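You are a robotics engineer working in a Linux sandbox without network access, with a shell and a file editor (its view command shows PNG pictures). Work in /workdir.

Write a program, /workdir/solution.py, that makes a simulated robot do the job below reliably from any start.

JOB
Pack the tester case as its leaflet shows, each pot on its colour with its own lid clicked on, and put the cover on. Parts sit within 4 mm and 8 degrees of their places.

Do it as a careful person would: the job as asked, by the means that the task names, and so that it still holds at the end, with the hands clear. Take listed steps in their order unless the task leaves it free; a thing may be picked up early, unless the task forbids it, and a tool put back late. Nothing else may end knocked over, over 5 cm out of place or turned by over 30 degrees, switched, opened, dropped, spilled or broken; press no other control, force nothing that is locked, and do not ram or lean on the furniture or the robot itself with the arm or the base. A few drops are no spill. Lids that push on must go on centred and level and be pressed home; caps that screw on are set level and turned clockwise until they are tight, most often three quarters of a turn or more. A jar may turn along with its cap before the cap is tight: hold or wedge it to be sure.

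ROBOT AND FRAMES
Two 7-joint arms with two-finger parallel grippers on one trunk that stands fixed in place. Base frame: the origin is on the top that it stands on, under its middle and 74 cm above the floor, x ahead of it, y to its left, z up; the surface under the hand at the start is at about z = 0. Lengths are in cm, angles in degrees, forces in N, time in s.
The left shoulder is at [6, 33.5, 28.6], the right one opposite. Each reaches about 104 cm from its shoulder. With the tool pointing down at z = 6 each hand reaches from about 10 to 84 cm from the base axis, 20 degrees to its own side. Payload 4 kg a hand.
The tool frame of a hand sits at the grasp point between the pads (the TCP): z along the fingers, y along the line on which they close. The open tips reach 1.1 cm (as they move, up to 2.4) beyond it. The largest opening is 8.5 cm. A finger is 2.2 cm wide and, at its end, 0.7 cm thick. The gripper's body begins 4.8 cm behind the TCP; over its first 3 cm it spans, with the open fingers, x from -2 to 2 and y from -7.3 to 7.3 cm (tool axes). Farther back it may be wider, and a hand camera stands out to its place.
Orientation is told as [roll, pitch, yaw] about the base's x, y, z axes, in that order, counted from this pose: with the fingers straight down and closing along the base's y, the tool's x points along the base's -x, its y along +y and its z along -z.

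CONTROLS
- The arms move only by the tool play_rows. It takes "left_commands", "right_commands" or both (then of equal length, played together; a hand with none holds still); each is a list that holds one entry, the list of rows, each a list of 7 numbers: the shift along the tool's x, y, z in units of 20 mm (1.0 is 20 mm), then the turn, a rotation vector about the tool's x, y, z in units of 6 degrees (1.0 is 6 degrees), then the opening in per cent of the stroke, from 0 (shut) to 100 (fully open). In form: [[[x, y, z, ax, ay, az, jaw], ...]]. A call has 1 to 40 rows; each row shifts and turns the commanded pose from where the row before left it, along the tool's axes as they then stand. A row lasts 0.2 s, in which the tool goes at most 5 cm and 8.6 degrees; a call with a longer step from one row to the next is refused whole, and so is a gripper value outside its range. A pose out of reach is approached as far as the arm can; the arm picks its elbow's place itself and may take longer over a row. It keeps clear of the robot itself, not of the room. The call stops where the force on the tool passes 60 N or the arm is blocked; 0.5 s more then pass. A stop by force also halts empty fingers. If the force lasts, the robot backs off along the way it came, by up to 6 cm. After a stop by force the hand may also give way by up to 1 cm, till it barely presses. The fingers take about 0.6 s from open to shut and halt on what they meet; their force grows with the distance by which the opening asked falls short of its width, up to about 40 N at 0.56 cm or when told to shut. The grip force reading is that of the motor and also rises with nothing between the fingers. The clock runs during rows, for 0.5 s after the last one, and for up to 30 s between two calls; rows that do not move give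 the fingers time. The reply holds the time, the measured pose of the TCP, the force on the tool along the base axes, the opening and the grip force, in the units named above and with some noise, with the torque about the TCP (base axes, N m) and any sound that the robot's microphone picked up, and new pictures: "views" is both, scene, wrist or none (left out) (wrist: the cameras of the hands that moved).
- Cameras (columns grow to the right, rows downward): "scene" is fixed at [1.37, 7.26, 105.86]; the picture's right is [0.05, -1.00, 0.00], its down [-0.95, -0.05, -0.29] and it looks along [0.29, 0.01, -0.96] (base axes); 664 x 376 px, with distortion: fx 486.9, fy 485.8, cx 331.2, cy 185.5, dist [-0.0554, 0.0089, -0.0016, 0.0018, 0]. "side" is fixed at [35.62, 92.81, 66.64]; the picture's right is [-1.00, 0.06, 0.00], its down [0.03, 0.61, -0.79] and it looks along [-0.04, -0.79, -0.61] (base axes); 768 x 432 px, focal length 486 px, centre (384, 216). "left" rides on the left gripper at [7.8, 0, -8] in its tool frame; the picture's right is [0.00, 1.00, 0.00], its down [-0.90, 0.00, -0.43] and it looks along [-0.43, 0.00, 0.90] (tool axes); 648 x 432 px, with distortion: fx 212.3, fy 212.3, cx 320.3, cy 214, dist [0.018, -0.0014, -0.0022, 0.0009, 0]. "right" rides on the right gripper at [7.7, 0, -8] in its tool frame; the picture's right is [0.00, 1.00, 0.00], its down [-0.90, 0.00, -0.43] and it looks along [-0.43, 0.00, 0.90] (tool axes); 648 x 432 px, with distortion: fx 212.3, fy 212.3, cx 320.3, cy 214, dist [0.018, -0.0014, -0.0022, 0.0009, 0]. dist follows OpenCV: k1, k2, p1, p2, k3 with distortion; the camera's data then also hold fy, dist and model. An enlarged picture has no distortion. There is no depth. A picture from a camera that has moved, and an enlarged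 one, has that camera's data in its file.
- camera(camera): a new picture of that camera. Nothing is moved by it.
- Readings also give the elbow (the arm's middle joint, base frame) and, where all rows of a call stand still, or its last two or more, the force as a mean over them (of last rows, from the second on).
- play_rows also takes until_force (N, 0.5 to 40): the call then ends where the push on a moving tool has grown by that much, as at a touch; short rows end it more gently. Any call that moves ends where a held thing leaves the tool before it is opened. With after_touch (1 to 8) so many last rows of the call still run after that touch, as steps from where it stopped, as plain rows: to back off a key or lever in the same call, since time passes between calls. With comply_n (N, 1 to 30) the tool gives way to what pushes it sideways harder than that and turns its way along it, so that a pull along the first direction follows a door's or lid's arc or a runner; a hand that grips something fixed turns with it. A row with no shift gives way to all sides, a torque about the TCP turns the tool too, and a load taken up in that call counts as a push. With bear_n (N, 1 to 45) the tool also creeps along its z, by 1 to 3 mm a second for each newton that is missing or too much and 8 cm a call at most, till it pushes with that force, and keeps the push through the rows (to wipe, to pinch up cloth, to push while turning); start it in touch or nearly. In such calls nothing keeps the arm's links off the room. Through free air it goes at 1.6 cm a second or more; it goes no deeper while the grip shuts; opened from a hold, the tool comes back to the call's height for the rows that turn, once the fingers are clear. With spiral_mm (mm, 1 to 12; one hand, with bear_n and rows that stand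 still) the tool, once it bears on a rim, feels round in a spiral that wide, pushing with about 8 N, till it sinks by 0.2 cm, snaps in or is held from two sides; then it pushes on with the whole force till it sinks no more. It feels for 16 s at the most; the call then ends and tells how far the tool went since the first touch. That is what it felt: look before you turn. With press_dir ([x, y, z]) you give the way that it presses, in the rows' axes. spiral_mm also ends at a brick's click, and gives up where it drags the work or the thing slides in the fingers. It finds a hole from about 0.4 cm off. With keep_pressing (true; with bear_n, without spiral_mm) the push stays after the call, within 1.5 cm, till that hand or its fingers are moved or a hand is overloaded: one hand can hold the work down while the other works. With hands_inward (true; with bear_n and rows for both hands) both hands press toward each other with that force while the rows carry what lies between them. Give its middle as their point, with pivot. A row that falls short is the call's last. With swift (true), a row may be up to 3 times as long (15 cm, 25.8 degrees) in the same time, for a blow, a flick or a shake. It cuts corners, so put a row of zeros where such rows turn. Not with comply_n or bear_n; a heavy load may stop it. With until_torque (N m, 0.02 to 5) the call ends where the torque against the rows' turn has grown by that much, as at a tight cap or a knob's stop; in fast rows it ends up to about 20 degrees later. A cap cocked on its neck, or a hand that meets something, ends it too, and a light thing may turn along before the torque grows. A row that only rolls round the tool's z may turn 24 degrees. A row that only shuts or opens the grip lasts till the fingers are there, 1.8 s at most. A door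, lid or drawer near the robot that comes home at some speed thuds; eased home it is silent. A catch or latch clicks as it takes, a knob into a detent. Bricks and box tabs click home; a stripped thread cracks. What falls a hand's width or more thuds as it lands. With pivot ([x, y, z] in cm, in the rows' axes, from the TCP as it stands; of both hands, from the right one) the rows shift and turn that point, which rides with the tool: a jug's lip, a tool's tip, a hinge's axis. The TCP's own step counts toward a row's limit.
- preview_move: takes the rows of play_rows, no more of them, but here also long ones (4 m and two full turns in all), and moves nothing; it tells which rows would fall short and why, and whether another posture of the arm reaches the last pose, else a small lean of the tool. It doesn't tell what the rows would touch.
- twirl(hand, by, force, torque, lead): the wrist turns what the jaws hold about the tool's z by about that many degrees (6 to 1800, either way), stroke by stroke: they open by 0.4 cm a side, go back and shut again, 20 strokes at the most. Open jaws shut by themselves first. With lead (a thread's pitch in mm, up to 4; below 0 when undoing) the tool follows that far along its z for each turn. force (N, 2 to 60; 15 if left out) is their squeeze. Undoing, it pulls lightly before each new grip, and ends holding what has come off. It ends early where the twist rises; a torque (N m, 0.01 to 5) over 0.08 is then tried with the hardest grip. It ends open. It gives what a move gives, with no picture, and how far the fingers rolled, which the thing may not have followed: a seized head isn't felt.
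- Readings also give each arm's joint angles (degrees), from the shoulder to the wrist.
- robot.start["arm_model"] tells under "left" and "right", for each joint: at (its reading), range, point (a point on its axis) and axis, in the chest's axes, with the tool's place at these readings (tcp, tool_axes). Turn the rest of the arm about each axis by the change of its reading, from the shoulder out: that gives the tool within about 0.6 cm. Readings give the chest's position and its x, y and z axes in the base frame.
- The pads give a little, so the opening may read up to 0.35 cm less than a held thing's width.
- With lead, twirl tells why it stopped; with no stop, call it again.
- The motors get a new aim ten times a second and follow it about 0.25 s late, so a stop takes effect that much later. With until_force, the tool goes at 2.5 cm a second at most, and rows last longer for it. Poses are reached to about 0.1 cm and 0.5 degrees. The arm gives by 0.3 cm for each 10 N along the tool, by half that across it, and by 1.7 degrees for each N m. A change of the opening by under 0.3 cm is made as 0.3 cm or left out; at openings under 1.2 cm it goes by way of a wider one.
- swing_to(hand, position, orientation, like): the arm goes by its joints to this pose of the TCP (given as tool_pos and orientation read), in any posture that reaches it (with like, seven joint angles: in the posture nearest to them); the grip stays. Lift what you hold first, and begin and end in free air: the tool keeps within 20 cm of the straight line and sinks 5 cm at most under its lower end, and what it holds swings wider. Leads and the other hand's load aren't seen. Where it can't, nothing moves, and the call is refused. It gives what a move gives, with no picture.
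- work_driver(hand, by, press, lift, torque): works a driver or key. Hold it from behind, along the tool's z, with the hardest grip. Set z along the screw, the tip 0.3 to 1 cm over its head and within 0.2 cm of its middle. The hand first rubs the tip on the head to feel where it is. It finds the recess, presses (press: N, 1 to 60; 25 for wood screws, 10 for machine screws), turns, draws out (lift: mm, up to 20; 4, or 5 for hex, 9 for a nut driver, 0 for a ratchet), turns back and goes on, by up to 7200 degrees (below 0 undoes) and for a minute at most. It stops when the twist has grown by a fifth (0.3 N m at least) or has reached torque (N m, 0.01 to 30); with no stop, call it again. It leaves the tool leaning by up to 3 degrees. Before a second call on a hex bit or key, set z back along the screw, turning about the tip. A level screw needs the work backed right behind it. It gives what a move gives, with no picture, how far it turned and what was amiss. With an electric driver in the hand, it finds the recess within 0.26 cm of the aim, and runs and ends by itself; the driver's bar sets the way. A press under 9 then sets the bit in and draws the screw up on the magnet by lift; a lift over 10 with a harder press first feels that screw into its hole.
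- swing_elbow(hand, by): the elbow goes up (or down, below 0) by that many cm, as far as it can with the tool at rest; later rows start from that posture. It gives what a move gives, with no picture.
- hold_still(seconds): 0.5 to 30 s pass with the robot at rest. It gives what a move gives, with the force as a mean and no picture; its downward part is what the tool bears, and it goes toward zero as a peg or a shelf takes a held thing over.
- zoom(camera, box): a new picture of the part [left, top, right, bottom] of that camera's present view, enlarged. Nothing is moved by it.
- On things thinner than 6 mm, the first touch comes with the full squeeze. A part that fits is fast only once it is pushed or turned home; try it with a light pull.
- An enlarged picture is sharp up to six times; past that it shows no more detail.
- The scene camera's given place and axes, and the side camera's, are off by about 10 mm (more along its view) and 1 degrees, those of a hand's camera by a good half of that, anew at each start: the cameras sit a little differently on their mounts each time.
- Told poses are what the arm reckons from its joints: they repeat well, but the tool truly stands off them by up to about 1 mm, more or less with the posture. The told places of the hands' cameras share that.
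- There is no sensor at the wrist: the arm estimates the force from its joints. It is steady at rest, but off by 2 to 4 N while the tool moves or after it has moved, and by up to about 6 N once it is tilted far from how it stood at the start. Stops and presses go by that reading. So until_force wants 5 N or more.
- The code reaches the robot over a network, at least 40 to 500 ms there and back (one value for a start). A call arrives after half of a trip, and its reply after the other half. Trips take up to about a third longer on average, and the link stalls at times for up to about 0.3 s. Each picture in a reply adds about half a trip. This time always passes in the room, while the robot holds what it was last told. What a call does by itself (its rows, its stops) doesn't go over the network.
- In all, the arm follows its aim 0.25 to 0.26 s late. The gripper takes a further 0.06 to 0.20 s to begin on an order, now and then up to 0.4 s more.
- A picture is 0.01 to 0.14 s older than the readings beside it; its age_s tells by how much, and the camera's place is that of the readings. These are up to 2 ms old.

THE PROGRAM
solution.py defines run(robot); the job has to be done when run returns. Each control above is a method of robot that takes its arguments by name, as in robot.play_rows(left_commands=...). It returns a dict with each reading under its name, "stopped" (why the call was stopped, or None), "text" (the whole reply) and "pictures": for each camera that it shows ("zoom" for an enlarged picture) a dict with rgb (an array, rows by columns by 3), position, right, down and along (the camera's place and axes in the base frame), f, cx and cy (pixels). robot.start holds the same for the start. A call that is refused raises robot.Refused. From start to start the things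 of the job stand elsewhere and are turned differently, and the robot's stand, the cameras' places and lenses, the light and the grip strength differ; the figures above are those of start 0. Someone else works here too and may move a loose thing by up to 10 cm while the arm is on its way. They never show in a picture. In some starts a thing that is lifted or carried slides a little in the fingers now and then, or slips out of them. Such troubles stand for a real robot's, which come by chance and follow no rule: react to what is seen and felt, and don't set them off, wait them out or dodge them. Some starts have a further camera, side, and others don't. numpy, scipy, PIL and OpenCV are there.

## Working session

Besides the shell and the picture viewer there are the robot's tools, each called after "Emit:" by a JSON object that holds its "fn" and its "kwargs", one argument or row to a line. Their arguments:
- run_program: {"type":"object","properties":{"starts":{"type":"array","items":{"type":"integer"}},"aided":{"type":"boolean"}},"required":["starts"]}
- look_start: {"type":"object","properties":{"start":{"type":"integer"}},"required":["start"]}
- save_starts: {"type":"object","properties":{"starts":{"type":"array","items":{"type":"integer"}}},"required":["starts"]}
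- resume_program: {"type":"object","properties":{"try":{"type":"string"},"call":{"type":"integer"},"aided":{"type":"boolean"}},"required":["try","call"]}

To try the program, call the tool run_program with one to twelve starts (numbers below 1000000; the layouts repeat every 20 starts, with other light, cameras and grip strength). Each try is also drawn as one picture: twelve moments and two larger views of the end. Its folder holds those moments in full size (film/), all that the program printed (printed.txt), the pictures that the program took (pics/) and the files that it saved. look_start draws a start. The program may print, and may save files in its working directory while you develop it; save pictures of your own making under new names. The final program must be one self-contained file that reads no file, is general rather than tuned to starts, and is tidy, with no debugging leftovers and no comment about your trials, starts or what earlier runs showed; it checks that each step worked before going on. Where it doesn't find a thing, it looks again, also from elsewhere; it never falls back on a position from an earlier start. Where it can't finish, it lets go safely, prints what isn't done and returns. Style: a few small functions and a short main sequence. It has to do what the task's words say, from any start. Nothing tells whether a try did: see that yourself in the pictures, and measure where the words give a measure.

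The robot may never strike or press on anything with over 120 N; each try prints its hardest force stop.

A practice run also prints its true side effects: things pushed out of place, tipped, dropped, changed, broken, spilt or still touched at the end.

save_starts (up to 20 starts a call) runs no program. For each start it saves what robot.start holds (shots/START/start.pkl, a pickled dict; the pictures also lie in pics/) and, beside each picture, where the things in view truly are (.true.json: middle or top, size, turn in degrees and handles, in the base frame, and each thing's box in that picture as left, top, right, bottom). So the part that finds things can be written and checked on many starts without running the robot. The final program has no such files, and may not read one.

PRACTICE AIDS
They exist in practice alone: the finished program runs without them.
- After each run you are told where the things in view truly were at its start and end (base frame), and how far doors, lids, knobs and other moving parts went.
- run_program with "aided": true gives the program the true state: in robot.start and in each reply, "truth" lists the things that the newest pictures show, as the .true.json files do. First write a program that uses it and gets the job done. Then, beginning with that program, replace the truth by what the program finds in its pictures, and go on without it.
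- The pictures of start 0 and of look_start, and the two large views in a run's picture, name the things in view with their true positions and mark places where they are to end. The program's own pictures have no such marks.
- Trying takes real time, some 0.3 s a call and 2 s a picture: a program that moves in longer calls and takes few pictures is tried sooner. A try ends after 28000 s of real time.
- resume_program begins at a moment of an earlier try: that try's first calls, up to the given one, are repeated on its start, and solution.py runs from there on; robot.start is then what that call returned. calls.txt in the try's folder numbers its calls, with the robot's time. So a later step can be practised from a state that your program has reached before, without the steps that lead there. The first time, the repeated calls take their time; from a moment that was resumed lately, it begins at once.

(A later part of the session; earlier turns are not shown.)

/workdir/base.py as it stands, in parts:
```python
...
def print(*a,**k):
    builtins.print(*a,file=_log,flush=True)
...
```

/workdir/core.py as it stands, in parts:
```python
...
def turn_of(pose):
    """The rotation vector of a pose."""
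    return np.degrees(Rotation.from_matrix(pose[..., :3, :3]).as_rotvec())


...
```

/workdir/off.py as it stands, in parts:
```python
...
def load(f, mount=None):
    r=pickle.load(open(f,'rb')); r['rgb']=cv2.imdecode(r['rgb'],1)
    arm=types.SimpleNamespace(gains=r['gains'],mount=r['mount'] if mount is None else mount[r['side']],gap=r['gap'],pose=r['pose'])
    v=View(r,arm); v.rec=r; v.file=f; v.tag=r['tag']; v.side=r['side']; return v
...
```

Emit:
{"fn": "run_program", "kwargs": {
  "starts": [130,131,132,133,134,135,136,137,138,139,142,143]
}}

```text
start 130: the program ran to its end; ended at 1236 s after 492 calls; force stops 0; side effects: none; picture: runs/032_start130/film.png
truly, at the start (base frame, cm): red tester middle [32.7, -21.7, 2.9], turned -72.0 degrees; orange tester middle [9.2, 4.5, 2.0], turned -26.0 degrees; yellow tester middle [25.7, -34.3, 2.9], turned 73.0 degrees; green tester middle [13.6, -15.1, 2.0], turned -55.0 degrees; blue tester middle [32.0, -9.9, 2.9], turned 91.0 degrees; purple tester middle [27.0, -27.9, 2.9], turned 28.0 degrees; mini roller middle [48.2, 3.3, 3.4], turned -90.0 degrees; mini brush middle [43.6, 20.9, 1.5], turned -3.0 degrees; mini roller middle [35.5, 23.6, 3.4], turned 98.0 degrees; mini brush middle [50.8, 11.5, 1.5], turned 72.0 degrees; swatch book middle [48.2, 35.3, 1.6], turned -93.0 degrees; case cover middle [29.1, 38.7, 5.0], turned -12.0 degrees; red lid middle [38.0, -32.8, 1.5], turned 158.0 degrees; orange lid middle [50.4, -31.4, 1.5], turned 5.0 degrees; yellow lid middle [49.6, -11.1, 1.5], turned 5.0 degrees; green lid middle [39.3, -25.7, 1.5], turned -173.0 degrees
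truly, at the end (base frame, cm): red tester middle [39.4, 12.2, 3.9], turned 141.0 degrees; orange tester middle [38.8, 6.7, 3.9], turned -116.0 degrees; yellow tester middle [38.3, 1.4, 3.9], turned 118.0 degrees; green tester middle [33.9, 12.7, 3.9], turned 1.0 degrees; blue tester middle [33.3, 7.2, 3.9], turned 38.0 degrees; purple tester middle [32.8, 1.9, 3.9], turned -151.0 degrees; mini roller middle [32.3, -3.8, 4.4], turned -117.0 degrees; mini brush middle [23.6, -0.1, 3.9], turned -96.0 degrees; mini roller middle [37.7, -4.4, 4.4], turned 140.0 degrees; mini brush middle [24.7, 10.8, 3.9], turned -97.0 degrees; swatch book middle [28.2, 4.9, 4.0], turned -96.0 degrees; case cover middle [31.7, 4.5, 6.0], turned -96.0 degrees; red lid middle [39.4, 12.2, 5.7], turned 149.0 degrees; orange lid middle [38.8, 6.7, 5.7], turned 36.0 degrees; yellow lid middle [38.3, 1.4, 5.7], turned -111.0 degrees; green lid middle [33.9, 12.7, 5.7], turned 5.0 degrees
cover: the left hand did not get through: stopped in row 4 (left hand): the held thing left the tool; the commanded pose is now the measured one
The case is packed and covered.

start 131: the program ran to its end; ended at 934 s after 452 calls; force stops 0; side effects: none; picture: runs/032_start131/film.png
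truly, at the start (base frame, cm): red tester middle [16.1, -30.5, 2.9], turned 6.0 degrees; orange tester middle [16.1, -10.2, 2.9], turned 78.0 degrees; yellow tester middle [27.3, -21.0, 2.9], turned 125.0 degrees; green tester middle [18.5, -17.4, 2.9], turned 178.0 degrees; blue tester middle [27.7, -8.7, 2.9], turned -81.0 degrees; purple tester middle [0.4, -11.1, 2.0], turned -37.0 degrees; mini roller middle [44.7, 12.5, 3.4], turned 127.0 degrees; mini brush middle [40.7, 21.8, 1.5], turned -88.0 degrees; mini roller middle [41.2, 3.7, 3.4], turned 149.0 degrees; mini brush middle [45.7, 21.8, 1.5], turned -93.0 degrees; swatch book middle [44.1, 39.4, 1.6], turned -75.0 degrees; case cover middle [26.7, 39.3, 5.0], turned -90.0 degrees; red lid middle [44.3, -17.2, 1.5], turned 126.0 degrees; orange lid middle [36.8, -24.4, 1.5], turned 45.0 degrees; yellow lid middle [45.2, -6.0, 1.5], turned -61.0 degrees; green lid middle [32.7, -31.7, 1.5], turned -21.0 degrees
truly, at the end (base frame, cm): red tester middle [33.8, 19.0, 3.9], turned -133.0 degrees; orange tester middle [33.7, 13.5, 3.9], turned 28.0 degrees; yellow tester middle [33.5, 8.2, 3.9], turned -2.0 degrees; green tester middle [28.4, 19.2, 3.9], turned -103.0 degrees; blue tester middle [28.1, 13.6, 3.9], turned -58.0 degrees; purple tester middle [28.1, 8.4, 3.9], turned 124.0 degrees; mini roller middle [33.4, 2.5, 4.4], turned -175.0 degrees; mini brush middle [19.0, 5.5, 3.9], turned -91.0 degrees; mini roller middle [28.0, 2.5, 4.4], turned 122.0 degrees; mini brush middle [19.2, 16.7, 3.9], turned -92.0 degrees; swatch book middle [23.2, 11.1, 4.0], turned -91.0 degrees; case cover middle [26.8, 10.9, 6.0], turned 89.0 degrees; red lid middle [33.8, 19.0, 5.7], turned 173.0 degrees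; orange lid middle [33.7, 13.5, 5.7], turned 76.0 degrees; yellow lid middle [33.5, 8.2, 5.7], turned 171.0 degrees; green lid middle [28.4, 19.2, 5.7], turned 156.0 degrees
The case is packed and covered.

start 132: the program ran to its end; ended at 1199 s after 538 calls; force stops 0; side effects: none; picture: runs/032_start132/film.png
truly, at the start (base frame, cm): red tester middle [27.2, -11.5, 2.9], turned 62.0 degrees; orange tester middle [23.0, -5.2, 2.9], turned -164.0 degrees; yellow tester middle [27.8, -22.5, 2.9], turned 101.0 degrees; green tester middle [7.1, -14.7, 2.0], turned 15.0 degrees; blue tester middle [32.7, -3.7, 2.9], turned -81.0 degrees; purple tester middle [15.8, -8.8, 2.0], turned -155.0 degrees; mini roller middle [49.7, 3.0, 3.4], turned 137.0 degrees; mini brush middle [38.5, 30.0, 1.5], turned -178.0 degrees; mini roller middle [47.9, 35.8, 3.4], turned 91.0 degrees; mini brush middle [48.2, 19.9, 1.5], turned -3.0 degrees; swatch book middle [48.2, 45.3, 1.6], turned -93.0 degrees; case cover middle [28.9, 45.5, 5.0], turned -16.0 degrees; red lid middle [38.3, -26.7, 1.5], turned -107.0 degrees; orange lid middle [45.6, -26.8, 1.5], turned -139.0 degrees; yellow lid middle [46.5, -2.7, 1.5], turned 94.0 degrees; green lid middle [43.0, -10.6, 1.5], turned -36.0 degrees
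truly, at the end (base frame, cm): red tester middle [39.5, 23.6, 3.9], turned -77.0 degrees; orange tester middle [39.2, 18.2, 3.9], turned -155.0 degrees; yellow tester middle [38.9, 12.8, 3.9], turned -26.0 degrees; green tester middle [34.0, 23.9, 3.9], turned -15.0 degrees; blue tester middle [33.7, 18.5, 3.9], turned -79.0 degrees; purple tester middle [33.5, 13.1, 3.9], turned -49.0 degrees; mini roller middle [33.2, 7.4, 4.4], turned 120.0 degrees; mini brush middle [24.1, 10.7, 3.9], turned -92.0 degrees; mini roller middle [38.6, 7.1, 4.4], turned 135.0 degrees; mini brush middle [24.9, 21.6, 3.9], turned -92.0 degrees; swatch book middle [28.6, 16.0, 4.0], turned -92.0 degrees; case cover middle [32.2, 15.8, 6.0], turned 86.0 degrees; red lid middle [39.5, 23.6, 5.7], turned -108.0 degrees; orange lid middle [39.2, 18.2, 5.7], turned -86.0 degrees; yellow lid middle [38.9, 12.8, 5.7], turned 2.0 degrees; green lid middle [34.0, 23.9, 5.7], turned 144.0 degrees
purple lid: stopped (right hand): the held thing left the tool; the commanded pose is now the measured one
brush: it has slipped out
The case is packed and covered.

start 133: the program ran to its end; ended at 1523 s after 536 calls; force stops 0; side effects: none; picture: runs/032_start133/film.png
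truly, at the start (base frame, cm): red tester middle [18.9, -25.5, 2.4], turned -36.0 degrees; orange tester middle [16.6, 7.1, 2.0], turned 129.0 degrees; yellow tester middle [29.5, -26.3, 2.9], turned -135.0 degrees; green tester middle [7.7, 6.0, 2.0], turned -166.0 degrees; blue tester middle [35.7, -1.5, 2.9], turned -114.0 degrees; purple tester middle [21.9, -19.7, 2.9], turned 0.0 degrees; mini roller middle [46.8, 16.0, 3.4], turned -157.0 degrees; mini brush middle [45.7, 26.8, 1.5], turned -88.0 degrees; mini roller middle [47.0, 8.5, 3.4], turned -162.0 degrees; mini brush middle [50.1, 25.6, 1.5], turned 87.0 degrees; swatch book middle [48.2, 45.3, 1.6], turned -93.0 degrees; case cover middle [31.7, 44.3, 5.0], turned -90.0 degrees; red lid middle [45.9, -27.9, 1.2], turned -74.0 degrees; orange lid middle [43.1, -13.7, 1.5], turned -108.0 degrees; yellow lid middle [48.7, -3.7, 1.5], turned -90.0 degrees; green lid middle [35.9, -11.0, 1.5], turned 62.0 degrees
truly, at the end (base frame, cm): red tester middle [40.0, 22.8, 3.9], turned 162.0 degrees; orange tester middle [39.8, 17.3, 3.9], turned -85.0 degrees; yellow tester middle [39.5, 12.0, 3.9], turned 41.0 degrees; green tester middle [34.6, 23.0, 3.9], turned -23.0 degrees; blue tester middle [34.3, 17.5, 3.9], turned -37.0 degrees; purple tester middle [34.0, 12.2, 3.9], turned 171.0 degrees; mini roller middle [33.8, 6.4, 4.4], turned 166.0 degrees; mini brush middle [25.6, 20.7, 3.9], turned -94.0 degrees; mini roller middle [39.2, 6.2, 4.4], turned 174.0 degrees; mini brush middle [25.0, 9.7, 3.9], turned -94.0 degrees; swatch book middle [29.3, 15.0, 4.0], turned -93.0 degrees; case cover middle [32.8, 14.8, 6.0], turned 87.0 degrees; red lid middle [40.0, 22.8, 5.7], turned 71.0 degrees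; orange lid middle [39.8, 17.3, 5.7], turned -153.0 degrees; yellow lid middle [39.5, 12.0, 5.7], turned -145.0 degrees; green lid middle [34.6, 23.0, 5.7], turned -104.0 degrees
orange pot: the fingers did not close on it
roller: it is no longer there
The case is packed and covered.

start 134: the program ran to its end; ended at 1084 s after 482 calls; force stops 0; side effects: none; picture: runs/032_start134/film.png
truly, at the start (base frame, cm): red tester middle [23.1, -35.2, 2.9], turned 165.0 degrees; orange tester middle [21.2, -14.2, 2.9], turned -117.0 degrees; yellow tester middle [27.1, -12.3, 2.9], turned 16.0 degrees; green tester middle [19.1, -22.2, 2.4], turned -14.0 degrees; blue tester middle [32.7, -13.7, 2.9], turned -81.0 degrees; purple tester middle [13.2, -19.6, 2.0], turned 73.0 degrees; mini roller middle [51.3, -8.7, 3.4], turned 83.0 degrees; mini brush middle [37.1, 21.6, 1.5], turned 160.0 degrees; mini roller middle [51.5, 4.9, 3.4], turned 61.0 degrees; mini brush middle [48.4, 25.2, 1.5], turned -90.0 degrees; swatch book middle [47.9, 45.0, 1.6], turned 78.0 degrees; case cover middle [28.9, 42.2, 4.9], turned -160.0 degrees; red lid middle [45.8, -38.2, 1.2], turned -64.0 degrees; orange lid middle [50.1, -21.9, 1.5], turned 180.0 degrees; yellow lid middle [48.7, -13.7, 1.5], turned -90.0 degrees; green lid middle [38.4, -32.1, 1.5], turned 0.0 degrees
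truly, at the end (base frame, cm): red tester middle [39.5, 13.1, 3.9], turned -4.0 degrees; orange tester middle [39.2, 7.7, 3.9], turned -103.0 degrees; yellow tester middle [38.9, 2.4, 3.9], turned -68.0 degrees; green tester middle [34.0, 13.4, 3.9], turned -175.0 degrees; blue tester middle [33.8, 8.0, 3.9], turned 169.0 degrees; purple tester middle [33.5, 2.7, 3.9], turned -133.0 degrees; mini roller middle [33.2, -3.1, 4.4], turned -138.0 degrees; mini brush middle [24.8, 11.2, 3.9], turned -92.0 degrees; mini roller middle [38.7, -3.3, 4.4], turned 52.0 degrees; mini brush middle [24.2, 0.2, 3.9], turned -92.0 degrees; swatch book middle [28.6, 5.5, 4.0], turned -92.0 degrees; case cover middle [32.3, 5.3, 6.0], turned 87.0 degrees; red lid middle [39.5, 13.1, 5.7], turned 97.0 degrees; orange lid middle [39.2, 7.7, 5.7], turned -141.0 degrees; yellow lid middle [38.9, 2.4, 5.7], turned 155.0 degrees; green lid middle [34.0, 13.4, 5.7], turned -174.0 degrees
purple pot: the fingers did not close on it
The case is packed and covered.

start 135: the program ran to its end; ended at 1023 s after 471 calls; force stops 0; side effects: none; picture: runs/032_start135/film.png
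truly, at the start (base frame, cm): red tester middle [30.7, -45.5, 2.9], turned -5.0 degrees; orange tester middle [6.0, -10.5, 2.0], turned -33.0 degrees; yellow tester middle [30.6, -38.1, 2.9], turned 81.0 degrees; green tester middle [22.3, -40.3, 2.9], turned 133.0 degrees; blue tester middle [35.7, -26.1, 2.9], turned -72.0 degrees; purple tester middle [5.3, -23.1, 2.0], turned 148.0 degrees; mini roller middle [51.6, -7.4, 3.4], turned -143.0 degrees; mini brush middle [45.7, 6.8, 1.5], turned -88.0 degrees; mini roller middle [49.1, -18.7, 3.4], turned -94.0 degrees; mini brush middle [50.7, 6.8, 1.5], turned -93.0 degrees; swatch book middle [48.2, 25.3, 1.6], turned -93.0 degrees; case cover middle [27.2, 33.1, 4.8], turned 106.0 degrees; red lid middle [38.2, -45.6, 1.5], turned 179.0 degrees; orange lid middle [47.8, -43.1, 1.5], turned 53.0 degrees; yellow lid middle [51.0, -24.1, 1.5], turned -3.0 degrees; green lid middle [42.7, -35.0, 1.5], turned 140.0 degrees
truly, at the end (base frame, cm): red tester middle [39.5, 3.0, 3.9], turned -42.0 degrees; orange tester middle [39.3, -2.4, 3.9], turned -104.0 degrees; yellow tester middle [39.1, -7.7, 3.9], turned 35.0 degrees; green tester middle [34.0, 3.2, 3.9], turned -67.0 degrees; blue tester middle [33.8, -2.2, 3.9], turned -98.0 degrees; purple tester middle [33.7, -7.5, 3.9], turned 135.0 degrees; mini roller middle [38.9, -13.5, 4.4], turned -164.0 degrees; mini brush middle [24.6, -10.2, 3.9], turned -92.0 degrees; mini roller middle [33.5, -13.3, 4.4], turned -129.0 degrees; mini brush middle [24.9, 0.8, 3.9], turned -93.0 degrees; swatch book middle [28.7, -4.8, 4.0], turned -92.0 degrees; case cover middle [32.4, -4.9, 6.0], turned 88.0 degrees; red lid middle [39.5, 3.0, 5.7], turned -18.0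 degrees; orange lid middle [39.3, -2.4, 5.7], turned 55.0 degrees; yellow lid middle [39.1, -7.7, 5.7], turned -21.0 degrees; green lid middle [34.0, 3.2, 5.7], turned -45.0 degrees
cover: stopped (left hand): the held thing left the tool; the commanded pose is now the measured one
The case is packed and covered.

start 136: the program ran to its end; ended at 1013 s after 427 calls; force stops 0; side effects: none; picture: runs/032_start136/film.png
truly, at the start (base frame, cm): red tester middle [32.7, -21.7, 2.9], turned -72.0 degrees; orange tester middle [15.2, 4.8, 2.0], turned 163.0 degrees; yellow tester middle [26.9, -36.6, 2.9], turned 49.0 degrees; green tester middle [3.1, -14.0, 2.0], turned 73.0 degrees; blue tester middle [32.7, -13.7, 2.9], turned -81.0 degrees; purple tester middle [13.3, -14.4, 2.0], turned -66.0 degrees; mini roller middle [51.4, 1.6, 3.4], turned -70.0 degrees; mini brush middle [45.7, 16.8, 1.5], turned -88.0 degrees; mini roller middle [50.6, 9.9, 3.4], turned 125.0 degrees; mini brush middle [50.2, 18.9, 1.5], turned 89.0 degrees; swatch book middle [48.2, 40.5, 1.6], turned 60.0 degrees; case cover middle [27.8, 37.4, 5.0], turned 68.0 degrees; red lid middle [41.2, -36.2, 1.5], turned 102.0 degrees; orange lid middle [46.6, -28.4, 1.5], turned 80.0 degrees; yellow lid middle [44.9, -11.2, 1.5], turned -18.0 degrees; green lid middle [40.4, -19.2, 1.5], turned -2.0 degrees
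truly, at the end (base frame, cm): red tester middle [40.1, 13.9, 3.9], turned 153.0 degrees; orange tester middle [39.9, 8.5, 3.9], turned -116.0 degrees; yellow tester middle [39.6, 3.1, 3.9], turned -25.0 degrees; green tester middle [34.6, 14.2, 3.9], turned -52.0 degrees; blue tester middle [34.4, 8.7, 3.9], turned -75.0 degrees; purple tester middle [34.2, 3.4, 3.9], turned 113.0 degrees; mini roller middle [39.2, -2.6, 4.4], turned -96.0 degrees; mini brush middle [25.0, 1.1, 3.9], turned -93.0 degrees; mini roller middle [33.9, -2.4, 4.4], turned 101.0 degrees; mini brush middle [25.6, 12.0, 3.9], turned -93.0 degrees; swatch book middle [29.4, 6.3, 4.0], turned -93.0 degrees; case cover middle [32.9, 6.1, 6.0], turned -93.0 degrees; red lid middle [40.1, 13.9, 5.7], turned 76.0 degrees; orange lid middle [39.9, 8.5, 5.7], turned 60.0 degrees; yellow lid middle [39.6, 3.1, 5.7], turned -126.0 degrees; green lid middle [34.6, 14.2, 5.7], turned 172.0 degrees
The case is packed and covered.

start 137: the program ran to its end; ended at 1078 s after 449 calls; force stops 0; side effects: none; picture: runs/032_start137/film.png
truly, at the start (base frame, cm): red tester middle [32.4, -28.9, 2.4], turned 8.0 degrees; orange tester middle [18.7, -2.1, 2.4], turned -118.0 degrees; yellow tester middle [8.0, -21.6, 2.0], turned 69.0 degrees; green tester middle [13.1, -10.5, 2.0], turned -120.0 degrees; blue tester middle [32.7, -4.9, 2.9], turned 24.0 degrees; purple tester middle [21.9, -13.8, 2.9], turned -38.0 degrees; mini roller middle [48.6, 16.2, 3.4], turned 22.0 degrees; mini brush middle [45.7, 26.8, 1.5], turned -88.0 degrees; mini roller middle [49.6, 9.6, 3.4], turned -123.0 degrees; mini brush middle [50.7, 26.8, 1.5], turned -93.0 degrees; swatch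 book middle [48.2, 45.3, 1.6], turned -93.0 degrees; case cover middle [27.2, 47.3, 5.0], turned 145.0 degrees; red lid middle [39.7, -19.4, 1.5], turned 165.0 degrees; orange lid middle [46.2, -25.6, 1.5], turned -45.0 degrees; yellow lid middle [48.4, -5.8, 1.5], turned -178.0 degrees; green lid middle [41.5, -9.6, 1.5], turned 142.0 degrees
truly, at the end (base frame, cm): red tester middle [40.3, 22.9, 3.9], turned 153.0 degrees; orange tester middle [39.6, 17.4, 3.9], turned -94.0 degrees; yellow tester middle [39.0, 12.2, 3.9], turned -89.0 degrees; green tester middle [34.8, 23.5, 3.9], turned 97.0 degrees; blue tester middle [34.1, 18.0, 3.9], turned 4.0 degrees; purple tester middle [33.6, 12.8, 3.9], turned -137.0 degrees; mini roller middle [38.3, 6.4, 4.4], turned 4.0 degrees; mini brush middle [25.5, 21.9, 3.9], turned -97.0 degrees; mini roller middle [32.9, 7.0, 4.4], turned -167.0 degrees; mini brush middle [24.3, 10.9, 3.9], turned -97.0 degrees; swatch book middle [29.0, 15.9, 4.0], turned -97.0 degrees; case cover middle [32.6, 15.6, 6.0], turned 83.0 degrees; red lid middle [40.3, 22.9, 5.7], turned 154.0 degrees; orange lid middle [39.6, 17.4, 5.7], turned 23.0 degrees; yellow lid middle [39.0, 12.2, 5.7], turned 47.0 degrees; green lid middle [34.8, 23.5, 5.7], turned -34.0 degrees
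The case is packed and covered.

start 138: the program ran to its end; ended at 1111 s after 475 calls; force stops 0; side effects: none; picture: runs/032_start138/film.png
truly, at the start (base frame, cm): red tester middle [18.7, -41.6, 2.9], turned -117.0 degrees; orange tester middle [-2.7, -21.9, 2.0], turned 150.0 degrees; yellow tester middle [27.4, -28.4, 2.9], turned 78.0 degrees; green tester middle [-1.1, -11.1, 2.0], turned 25.0 degrees; blue tester middle [29.0, -20.2, 2.9], turned -160.0 degrees; purple tester middle [8.3, -9.9, 2.0], turned -76.0 degrees; mini roller middle [45.1, 0.7, 3.4], turned -125.0 degrees; mini brush middle [41.3, 15.6, 1.5], turned 94.0 degrees; mini roller middle [34.6, 16.7, 3.4], turned -64.0 degrees; mini brush middle [46.5, 16.4, 1.5], turned 96.0 degrees; swatch book middle [43.3, 38.0, 1.6], turned -78.0 degrees; case cover middle [26.9, 35.9, 5.0], turned -92.0 degrees; red lid middle [37.0, -31.4, 1.5], turned 119.0 degrees; orange lid middle [43.7, -34.7, 1.5], turned -90.0 degrees; yellow lid middle [42.8, -15.3, 1.5], turned 60.0 degrees; green lid middle [38.1, -42.0, 1.5], turned -137.0 degrees
truly, at the end (base frame, cm): red tester middle [35.0, 8.0, 3.9], turned 132.0 degrees; orange tester middle [34.2, 2.7, 3.9], turned -93.0 degrees; yellow tester middle [33.3, -2.6, 3.9], turned -7.0 degrees; green tester middle [29.6, 8.8, 3.9], turned -16.0 degrees; blue tester middle [28.8, 3.5, 3.9], turned -148.0 degrees; purple tester middle [28.0, -1.8, 3.9], turned 70.0 degrees; mini roller middle [27.1, -7.5, 4.4], turned -167.0 degrees; mini brush middle [18.6, -3.2, 3.9], turned -98.0 degrees; mini roller middle [32.4, -8.3, 4.4], turned -72.0 degrees; mini brush middle [20.3, 7.6, 3.9], turned -98.0 degrees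; swatch book middle [23.5, 1.5, 4.0], turned -99.0 degrees; case cover middle [27.0, 1.0, 6.0], turned 81.0 degrees; red lid middle [35.0, 8.0, 5.7], turned 114.0 degrees; orange lid middle [34.2, 2.7, 5.7], turned -52.0 degrees; yellow lid middle [33.3, -2.6, 5.7], turned -52.0 degrees; green lid middle [29.6, 8.8, 5.7], turned 90.0 degrees
The case is packed and covered.

start 139: the program ran to its end; ended at 1098 s after 476 calls; force stops 0; side effects: none; picture: runs/032_start139/film.png
truly, at the start (base frame, cm): red tester middle [6.6, -22.5, 2.0], turned 99.0 degrees; orange tester middle [26.0, -10.4, 2.9], turned 93.0 degrees; yellow tester middle [28.9, -31.8, 1.8], turned -7.0 degrees; green tester middle [14.5, -6.8, 2.0], turned -6.0 degrees; blue tester middle [35.7, -2.9, 2.9], turned -176.0 degrees; purple tester middle [19.0, -17.8, 2.4], turned -158.0 degrees; mini roller middle [50.4, 11.5, 3.4], turned -153.0 degrees; mini brush middle [45.7, 26.8, 1.5], turned -88.0 degrees; mini roller middle [49.4, 18.7, 3.4], turned -109.0 degrees; mini brush middle [50.7, 26.8, 1.5], turned -93.0 degrees; swatch book middle [48.2, 45.3, 1.6], turned -93.0 degrees; case cover middle [31.5, 49.0, 5.0], turned 171.0 degrees; red lid middle [43.5, -28.0, 1.2], turned 150.0 degrees; orange lid middle [39.9, -21.5, 1.5], turned 82.0 degrees; yellow lid middle [46.8, 4.7, 1.5], turned -30.0 degrees; green lid middle [51.3, -26.1, 1.5], turned -110.0 degrees
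truly, at the end (base frame, cm): red tester middle [38.6, 23.5, 3.9], turned -120.0 degrees; orange tester middle [38.3, 18.0, 3.9], turned 81.0 degrees; yellow tester middle [38.1, 12.7, 3.9], turned 128.0 degrees; green tester middle [33.1, 23.7, 3.9], turned 101.0 degrees; blue tester middle [32.8, 18.3, 3.9], turned -61.0 degrees; purple tester middle [32.6, 12.9, 3.9], turned 25.0 degrees; mini roller middle [37.8, 6.9, 4.4], turned -83.0 degrees; mini brush middle [23.2, 10.4, 3.9], turned -91.0 degrees; mini roller middle [32.4, 7.1, 4.4], turned -135.0 degrees; mini brush middle [23.9, 21.4, 3.9], turned -93.0 degrees; swatch book middle [27.8, 15.7, 4.0], turned -92.0 degrees; case cover middle [31.4, 15.5, 6.0], turned 87.0 degrees; red lid middle [38.6, 23.5, 5.7], turned -67.0 degrees; orange lid middle [38.3, 18.0, 5.7], turned 124.0 degrees; yellow lid middle [38.1, 12.7, 5.7], turned -147.0 degrees; green lid middle [33.1, 23.7, 5.7], turned 10.0 degrees
The case is packed and covered.

start 142: the program ran to its end; ended at 1054 s after 486 calls; force stops 0; side effects: none; picture: runs/032_start142/film.png
truly, at the start (base frame, cm): red tester middle [22.0, -31.8, 2.9], turned -126.0 degrees; orange tester middle [7.0, 6.3, 2.0], turned -149.0 degrees; yellow tester middle [26.2, -18.6, 2.9], turned -135.0 degrees; green tester middle [18.0, -25.3, 2.9], turned -149.0 degrees; blue tester middle [29.3, -10.2, 2.9], turned -1.0 degrees; purple tester middle [13.9, -14.0, 2.4], turned 63.0 degrees; mini roller middle [43.2, 8.3, 3.4], turned -90.0 degrees; mini brush middle [29.8, 28.7, 1.5], turned 141.0 degrees; mini roller middle [41.6, 1.3, 3.4], turned 135.0 degrees; mini brush middle [45.7, 21.8, 1.5], turned -93.0 degrees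; swatch book middle [43.2, 40.3, 1.6], turned -93.0 degrees; case cover middle [24.8, 46.2, 4.9], turned -173.0 degrees; red lid middle [43.8, -21.9, 1.5], turned -77.0 degrees; orange lid middle [28.1, -24.8, 1.5], turned 163.0 degrees; yellow lid middle [43.7, -8.7, 1.5], turned -90.0 degrees; green lid middle [34.3, -18.4, 1.5], turned -2.0 degrees
truly, at the end (base frame, cm): red tester middle [33.4, 18.5, 3.9], turned 124.0 degrees; orange tester middle [33.3, 13.1, 3.9], turned 131.0 degrees; yellow tester middle [33.1, 7.8, 3.9], turned 107.0 degrees; green tester middle [28.0, 18.7, 3.9], turned 170.0 degrees; blue tester middle [27.9, 13.3, 3.9], turned -56.0 degrees; purple tester middle [27.7, 7.9, 3.9], turned -59.0 degrees; mini roller middle [27.6, 2.1, 4.4], turned -118.0 degrees; mini brush middle [18.9, 16.1, 3.9], turned -91.0 degrees; mini roller middle [33.0, 2.0, 4.4], turned -155.0 degrees; mini brush middle [18.4, 5.1, 3.9], turned -90.0 degrees; swatch book middle [22.7, 10.7, 4.0], turned -91.0 degrees; case cover middle [26.4, 10.4, 6.0], turned 88.0 degrees; red lid middle [33.4, 18.5, 5.7], turned -8.0 degrees; orange lid middle [33.3, 13.1, 5.7], turned -143.0 degrees; yellow lid middle [33.1, 7.8, 5.7], turned 90.0 degrees; green lid middle [28.0, 18.7, 5.7], turned 172.0 degrees
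orange pot: the right hand did not get through: stopped in row 4 (right hand): the held thing left the tool; the commanded pose is now the measured one
The case is packed and covered.

start 143: the program ran to its end; ended at 1028 s after 422 calls; force stops 0; side effects: none; picture: runs/032_start143/film.png
truly, at the start (base frame, cm): red tester middle [29.6, -15.5, 2.9], turned -62.0 degrees; orange tester middle [22.4, -15.9, 2.9], turned -17.0 degrees; yellow tester middle [29.5, -31.6, 2.9], turned -84.0 degrees; green tester middle [22.3, -25.8, 2.9], turned 154.0 degrees; blue tester middle [32.7, -5.0, 2.9], turned -2.0 degrees; purple tester middle [19.0, -8.2, 2.4], turned 97.0 degrees; mini roller middle [48.0, 31.1, 3.4], turned -92.0 degrees; mini brush middle [46.2, 19.0, 1.5], turned -100.0 degrees; mini roller middle [48.9, -3.0, 3.4], turned 118.0 degrees; mini brush middle [50.7, 21.8, 1.5], turned -93.0 degrees; swatch book middle [48.2, 40.3, 1.6], turned -93.0 degrees; case cover middle [27.7, 41.0, 5.0], turned 50.0 degrees; red lid middle [42.5, -29.8, 1.5], turned -109.0 degrees; orange lid middle [36.3, -32.8, 1.3], turned 106.0 degrees; yellow lid middle [48.7, -8.7, 1.5], turned -90.0 degrees; green lid middle [40.0, -19.8, 1.5], turned 94.0 degrees
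truly, at the end (base frame, cm): red tester middle [39.4, 18.1, 3.9], turned 167.0 degrees; orange tester middle [39.3, 12.6, 3.9], turned 10.0 degrees; yellow tester middle [39.2, 7.3, 3.9], turned -169.0 degrees; green tester middle [33.9, 18.2, 3.9], turned -14.0 degrees; blue tester middle [33.8, 12.8, 3.9], turned 48.0 degrees; purple tester middle [33.7, 7.4, 3.9], turned 9.0 degrees; mini roller middle [39.0, 1.6, 4.4], turned 116.0 degrees; mini brush middle [24.8, 15.8, 3.9], turned -90.0 degrees; mini roller middle [33.6, 1.7, 4.4], turned 81.0 degrees; mini brush middle [24.5, 4.9, 3.9], turned -91.0 degrees; swatch book middle [28.8, 10.2, 4.0], turned -91.0 degrees; case cover middle [32.4, 10.1, 6.0], turned 89.0 degrees; red lid middle [39.4, 18.1, 5.7], turned 17.0 degrees; orange lid middle [39.3, 12.6, 5.7], turned 120.0 degrees; yellow lid middle [39.2, 7.3, 5.7], turned 144.0 degrees; green lid middle [33.9, 18.2, 5.7], turned -77.0 degrees
The case is packed and covered.
```

View /workdir/runs/032_start138/film.png

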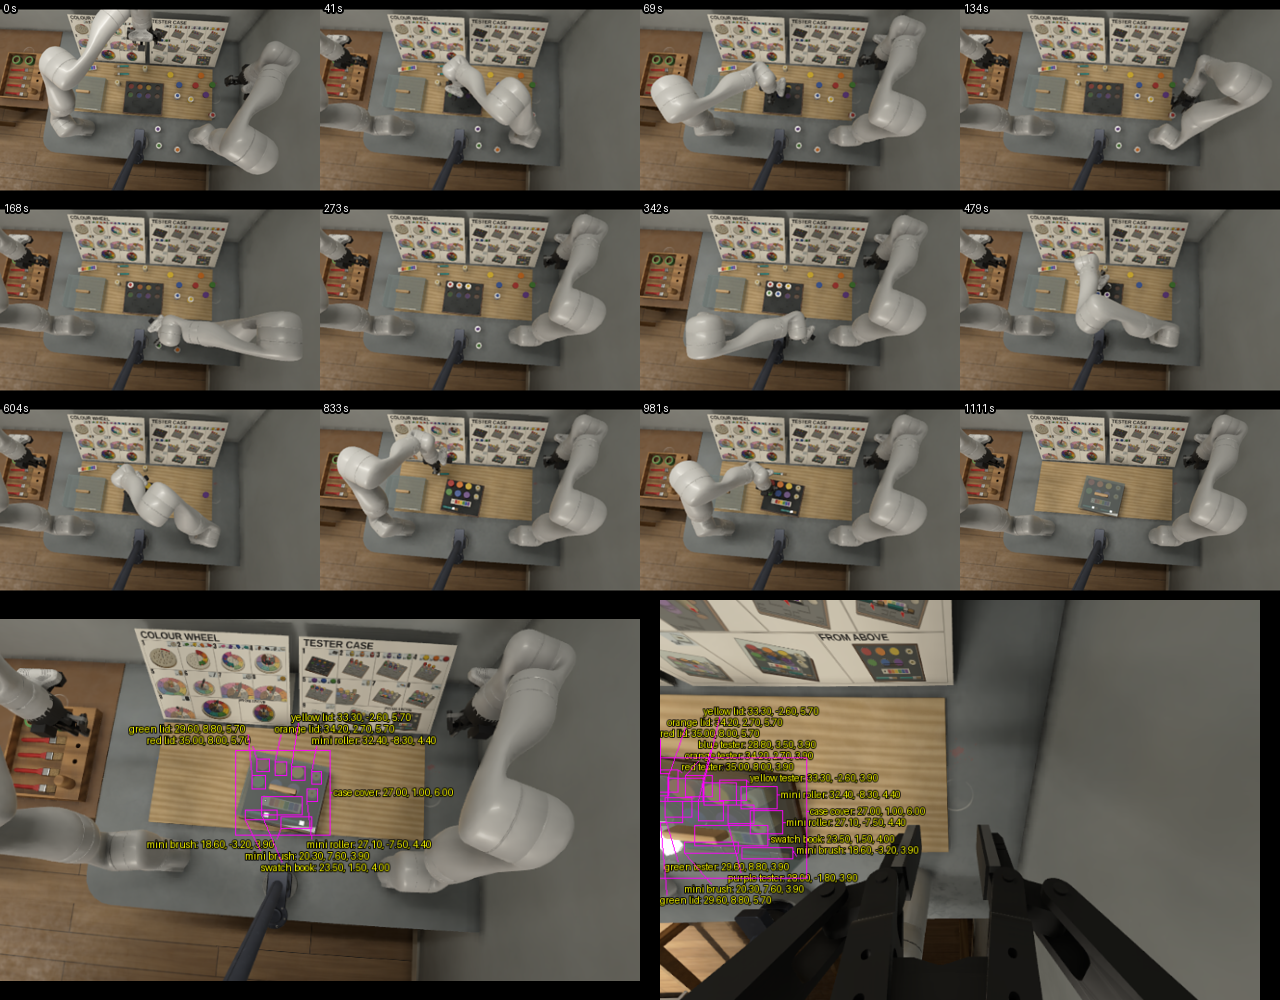

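```bash
cd /workdir && cat > t_drift.py <<'E'
import sys,re,glob,numpy as np,collections
S=collections.defaultdict(list)
for d in sys.argv[1:]:
    import pickle
    from core import turn_of
    seq=[]
    for f in sorted(glob.glob(d+'/view*.pkl')):
        r=pickle.load(open(f,'rb'))
        if r['tag']=='start': continue
        c=r['belief']['case']; p=np.r_[c[:2,3],turn_of(c)[2]]
        if not seq or seq[-1][0]!=r['tag']: seq.append([r['tag'],p,p])
        seq[-1][2]=p
    print(d[-3:],np.round(seq[0][1],1),' '.join('%s:%.1f'%(t.split()[0][:3]+t.split()[-1][0],b[2]) for t,a,b in seq), np.round(seq[-1][2],1))
    for (t,a,b),(t2,a2,b2) in zip(seq,seq[1:]): S[t.split()[-1]].append(b-a)
for k,v in S.items(): print(k,len(v),np.round(np.mean(v,0),2),np.round(np.std(v,0),2))
E
python t_drift.py runs/032_*; grep -c NEAR runs/032*/log.txt | tr '\n' ' '; for s in 130 133 137; do awk '/^DOUBT/{on=1} on' runs/032_start$s/log.txt | grep -E "^DOUBT|^PART|found|check|pressed|proud|TROUBLE" | sed -E 's/ +/ /g; s/\[ /[/g; s/ hold .*//' | cut -c1-130; done
```

```text
130 [31.6  5.3  0.1] redp:0.1 orap:0.1 yelp:0.0 grep:0.1 blup:0.1 purp:0.2 redl:0.2 oral:0.3 yell:0.4 grel:0.5 blul:0.2 purl:0.1 rolr:0.0 swab:0.3 brub:-3.2 purl:-3.3 swab:-5.3 covc:-5.8 [31.6  4.5 -5.8]
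131 [26.7 10.3  0. ] redp:-0.1 orap:-0.1 yelp:-0.2 grep:-0.1 blup:-0.2 purp:0.1 redl:0.1 oral:0.0 yell:0.3 grel:0.3 blul:0.1 purl:-0.0 rolr:-0.0 swab:-0.2 brub:-1.6 oral:-1.4 rolr:-1.4 covc:-1.5 [26.8 10.9 -1.5]
132 [31.8 15.2  0. ] redp:0.0 orap:0.1 yelp:0.0 grep:0.1 blup:-0.1 purp:0.2 redl:0.1 oral:-0.1 yell:0.1 grel:0.2 blul:0.1 purl:0.0 rolr:0.3 swab:0.1 brub:-3.9 purl:-3.0 brub:-2.9 covc:-3.3 [32.3 15.8 -3.3]
133 [31.7 15.3 -0.1] redp:-0.1 orap:-0.2 yelp:-0.1 grep:-0.5 blup:-0.3 purp:-0.2 redl:-0.3 oral:-0.4 yell:0.1 grel:-0.4 blul:-0.5 purl:-0.4 rolr:-0.3 swab:-0.0 brub:-3.1 oral:-2.9 rolr:-2.9 covc:-2.8 [32.9 14.8 -2.8]
134 [31.8  5.3 -0. ] redp:-0.0 orap:-0.0 yelp:0.0 grep:0.1 blup:-0.1 purp:-0.1 redl:0.2 oral:-0.5 yell:-0.4 grel:-0.6 blul:-0.5 purl:-0.8 rolr:-0.7 swab:-0.9 brub:-2.8 blul:-3.1 rolr:-2.7 covc:-2.9 [32.3  5.3 -2.9]
135 [31.7 -4.7  0.1] redp:0.1 orap:0.0 yelp:-0.0 grep:-0.1 blup:-0.1 purp:-0.5 redl:-0.4 oral:-0.3 yell:-0.1 grel:-0.1 blul:0.0 purl:-0.1 rolr:-0.1 swab:-0.2 brub:-2.4 blul:-2.5 brub:-2.4 covc:-2.2 [32.3 -5.  -2.2]
136 [31.7  5.3  0.1] redp:0.1 orap:0.1 yelp:0.1 grep:0.1 blup:0.2 purp:0.1 redl:0.0 oral:0.1 yell:0.1 grel:-0.0 blul:0.0 purl:-0.1 rolr:-0.0 swab:0.1 brub:-3.1 redl:-3.1 rolr:-3.0 covc:-2.9 [32.9  6.2 -2.9]
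137 [31.7 15.4  0. ] redp:0.1 orap:0.3 yelp:0.2 grep:0.1 blup:0.2 purp:0.3 redl:0.4 oral:0.3 yell:0.5 grel:0.4 blul:0.3 purl:0.1 rolr:0.1 swab:0.1 brub:-5.0 grel:-4.7 rolr:-4.5 brub:-4.8 covc:-6.5 [32.5 15.6 -6.5]
138 [26.7  0.4  0. ] redp:0.0 orap:0.0 yelp:-2.0 grep:-2.0 blup:-2.0 purp:-1.7 redl:-1.6 oral:-1.8 yell:-1.5 grel:-1.4 blul:-1.6 purl:-1.6 rolr:-1.7 swab:-1.6 brub:-7.7 grel:-7.6 brub:-7.6 covc:-8.8 [26.9  1.1 -8.8]
139 [31.7 15.3  0.2] redp:0.1 orap:0.3 yelp:0.2 grep:0.0 blup:0.3 purp:0.2 redl:0.3 oral:0.1 yell:0.3 grel:0.3 blul:0.2 purl:0.2 rolr:0.1 swab:0.1 brub:-2.6 purl:-2.4 swab:-2.5 covc:-2.5 [31.3 15.5 -2.5]
142 [26.7 10.4 -0.1] redp:-0.1 orap:-0.1 yelp:-0.1 grep:0.0 blup:-0.0 purp:-0.2 redl:-0.1 oral:-0.1 yell:-0.1 grel:-0.0 blul:0.0 purl:0.0 rolr:-0.1 swab:-0.0 brub:-1.5 purl:-1.7 rolr:-1.7 covc:-1.7 [26.4 10.6 -1.7]
143 [31.7 10.2  0. ] redp:-0.0 orap:0.0 yelp:-0.0 grep:0.2 blup:0.2 purp:0.1 redl:0.3 oral:0.1 yell:0.3 grel:0.1 blul:-0.1 purl:-0.2 rolr:-0.3 swab:-0.1 brub:-1.4 yell:-1.5 rolr:-1.4 covc:-1.4 [32.5  9.9 -1.4]
pot 72 [-0. -0. -0.] [0.05 0.08 0.13]
lid 84 [ 0.01  0.03 -0.  ] [0.1  0.09 0.19]
roller 19 [ 0.01 -0.    0.01] [0.03 0.03 0.12]
book 14 [-0.14  0.42  0.01] [0.45 0.37 0.19]
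brush 16 [ 0.34 -0.23 -1.36] [0.24 0.26 1.58]
runs/032_start130/log.txt:0 runs/032_start131/log.txt:0 runs/032_start132/log.txt:0 runs/032_start133/log.txt:1 runs/032_start134/log.txt:0 runs/032_start135/log.txt:0 runs/032_start136/log.txt:0 runs/032_start137/log.txt:0 runs/032_start138/log.txt:0 runs/032_start139/log.txt:0 runs/032_start142/log.txt:0 runs/032_start143/log.txt:0 DOUBT purple lid
DOUBT swatch book
PART purple lid 1 None
 found purple lid 1.91 [33.15 2.12 5.87] tilt 10.0 moved 0.07 
 found swatch book 1.8 [28.38 4.88 4.05] tilt 0.0 moved 0.02 
 found purple lid 1.69 [33.36 2.26 6.05] tilt 7.0 moved 0.31 
 proud 0.08
 pressed -0.09 -0.14 0
 check purple lid 1.72 0.79 [1.34 -2.56 5.91 -1.78 0.6 -26.76] [1.4 -2.6 5.7] [0.8 19.36 1. ]
PART swatch book 1 [28.4 4.88 4.06 0.16 0.1 86.44]
 found swatch book 1.77 [28.1 4.82 4.04] tilt 1.0 moved 0.30 
 proud 0.1
 check swatch book 1.77 0.98 [-3.53 -0.1 4.15 0.5 0.75 89.83] [-3.63 0. 4. ] [0.64 27.87 1. ]
PART cover 0 [28.94 38.69 5.17 -0.3 -1.32 168.53]
 found cover 1.44 [28.97 38.72 5.12] tilt 1.0 moved 0.06 
TROUBLE the left hand did not get through: stopped in row 4 (left hand): the held thing left the tool; the commanded pose is now t
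PART cover 1 None
 found cover 1.53 [28.31 39.18 5.07] tilt 0.0 moved 10.50 
 found cover 1.47 [28.33 39.24 5.1 ] tilt 1.0 moved 0.07 
 proud 0.06
 check cover 1.52 0.79 [0.02 -0.02 6.04 -0.12 -0.06 89.87] [0. 0. 6.] [0.64 25.95 0.33]
DOUBT orange lid
DOUBT roller
PART orange lid 1 None
 found orange lid 1.83 [39.83 17.25 6. ] tilt 22.0 moved 0.08 
 found orange lid 1.8 [39.93 17.06 6.11] tilt 9.0 moved 0.25 
 found roller 1.15 [37.96 32.72 2.92] tilt 89.0 moved 26.67 
 proud 0.21
 pressed -0.07 -0.13 0
 check orange lid 1.66 0.79 [6.77 2.72 5.9 2.26 0.42 -60.61] [6.8 2.8 5.7] [0.8 29.67 0.86]
PART roller 1 [37.96 32.72 2.92 -1.61 89.28 -2.57]
TROUBLE it is no longer there
PART roller 2 None
 found cover 1.56 [31.83 44.26 5.04] tilt 0.0 moved 0.22 
 found roller 0.98 [25.14 32.26 3.01] tilt 86.0 moved 12.83 
 found cover 1.52 [31.83 44.28 5.13] tilt 0.0 moved 0.13 
 proud 0.06
PART roller 3 None
 found roller 1.46 [33.88 6.36 4.57] tilt 180.0 moved 27.37 
 check roller 1.43 0.97 [1.42 -8.33 4.52 164.91 -71.36 0.15] [1.4 -8.3 4.4] [0.75 23.96 1. ]
PART cover 0 [39.25 49.37 5.06 -0.12 -0.02 89.96]
 found cover 1.59 [39.28 49.4 5.09] tilt 0.0 moved 0.05 
 proud 0.07
 check cover 1.56 0.8 [0. -0.08 5.89 0.05 -0.09 -90.18] [0. 0. 6.] [0.75 23.59 0.4 ]
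DOUBT green lid
DOUBT roller
PART green lid 1 None
 found green lid 1.86 [34.3 23.88 5.92] tilt 3.0 moved 0.07 
 found roller 1.39 [33. 7.37 4.53] tilt 180.0 moved 0.05 
 found brush 1.41 [24.6 11.24 4.55] tilt 5.0 moved 0.47 
 pressed -0.12 -0.17 0
 check green lid 1.79 0.86 [1.43 8.2 5.89 0.42 1.19 -7.68] [1.4 8.2 5.7] [0.77 4.49 1. ]
PART roller 1 [33. 7.37 4.53 18.71 178.94 -0.1 ]
 check roller 1.46 0.97 [1.45 -8.34 4.57 11.75 179.15 -0.01] [1.4 -8.3 4.4] [0.77 23.3 1. ]
PART brush 1 [24.6 11.24 4.55 5.33 -1.22 -96.61]
 found brush 1.57 [24.3 10.84 4.05] tilt 5.0 moved 0.72 
 proud -0.05
 check brush 1.55 0.9 [-7.62 -5.5 3.94 0.59 0.63 -90.49] [-7.73 -5.5 3.9 ] [0.69 27.25 1. ]
PART cover 0 [27.09 47.41 5.07 -0.55 -0.35 145.22]
 found cover 1.52 [27.15 47.31 5.07] tilt 1.0 moved 0.12 
 proud 0.0
 check cover 1.64 0.87 [0.07 -0.03 5.96 0.38 -0.03 -90.17] [0. 0. 6.] [0.68 21.95 0.22]
```

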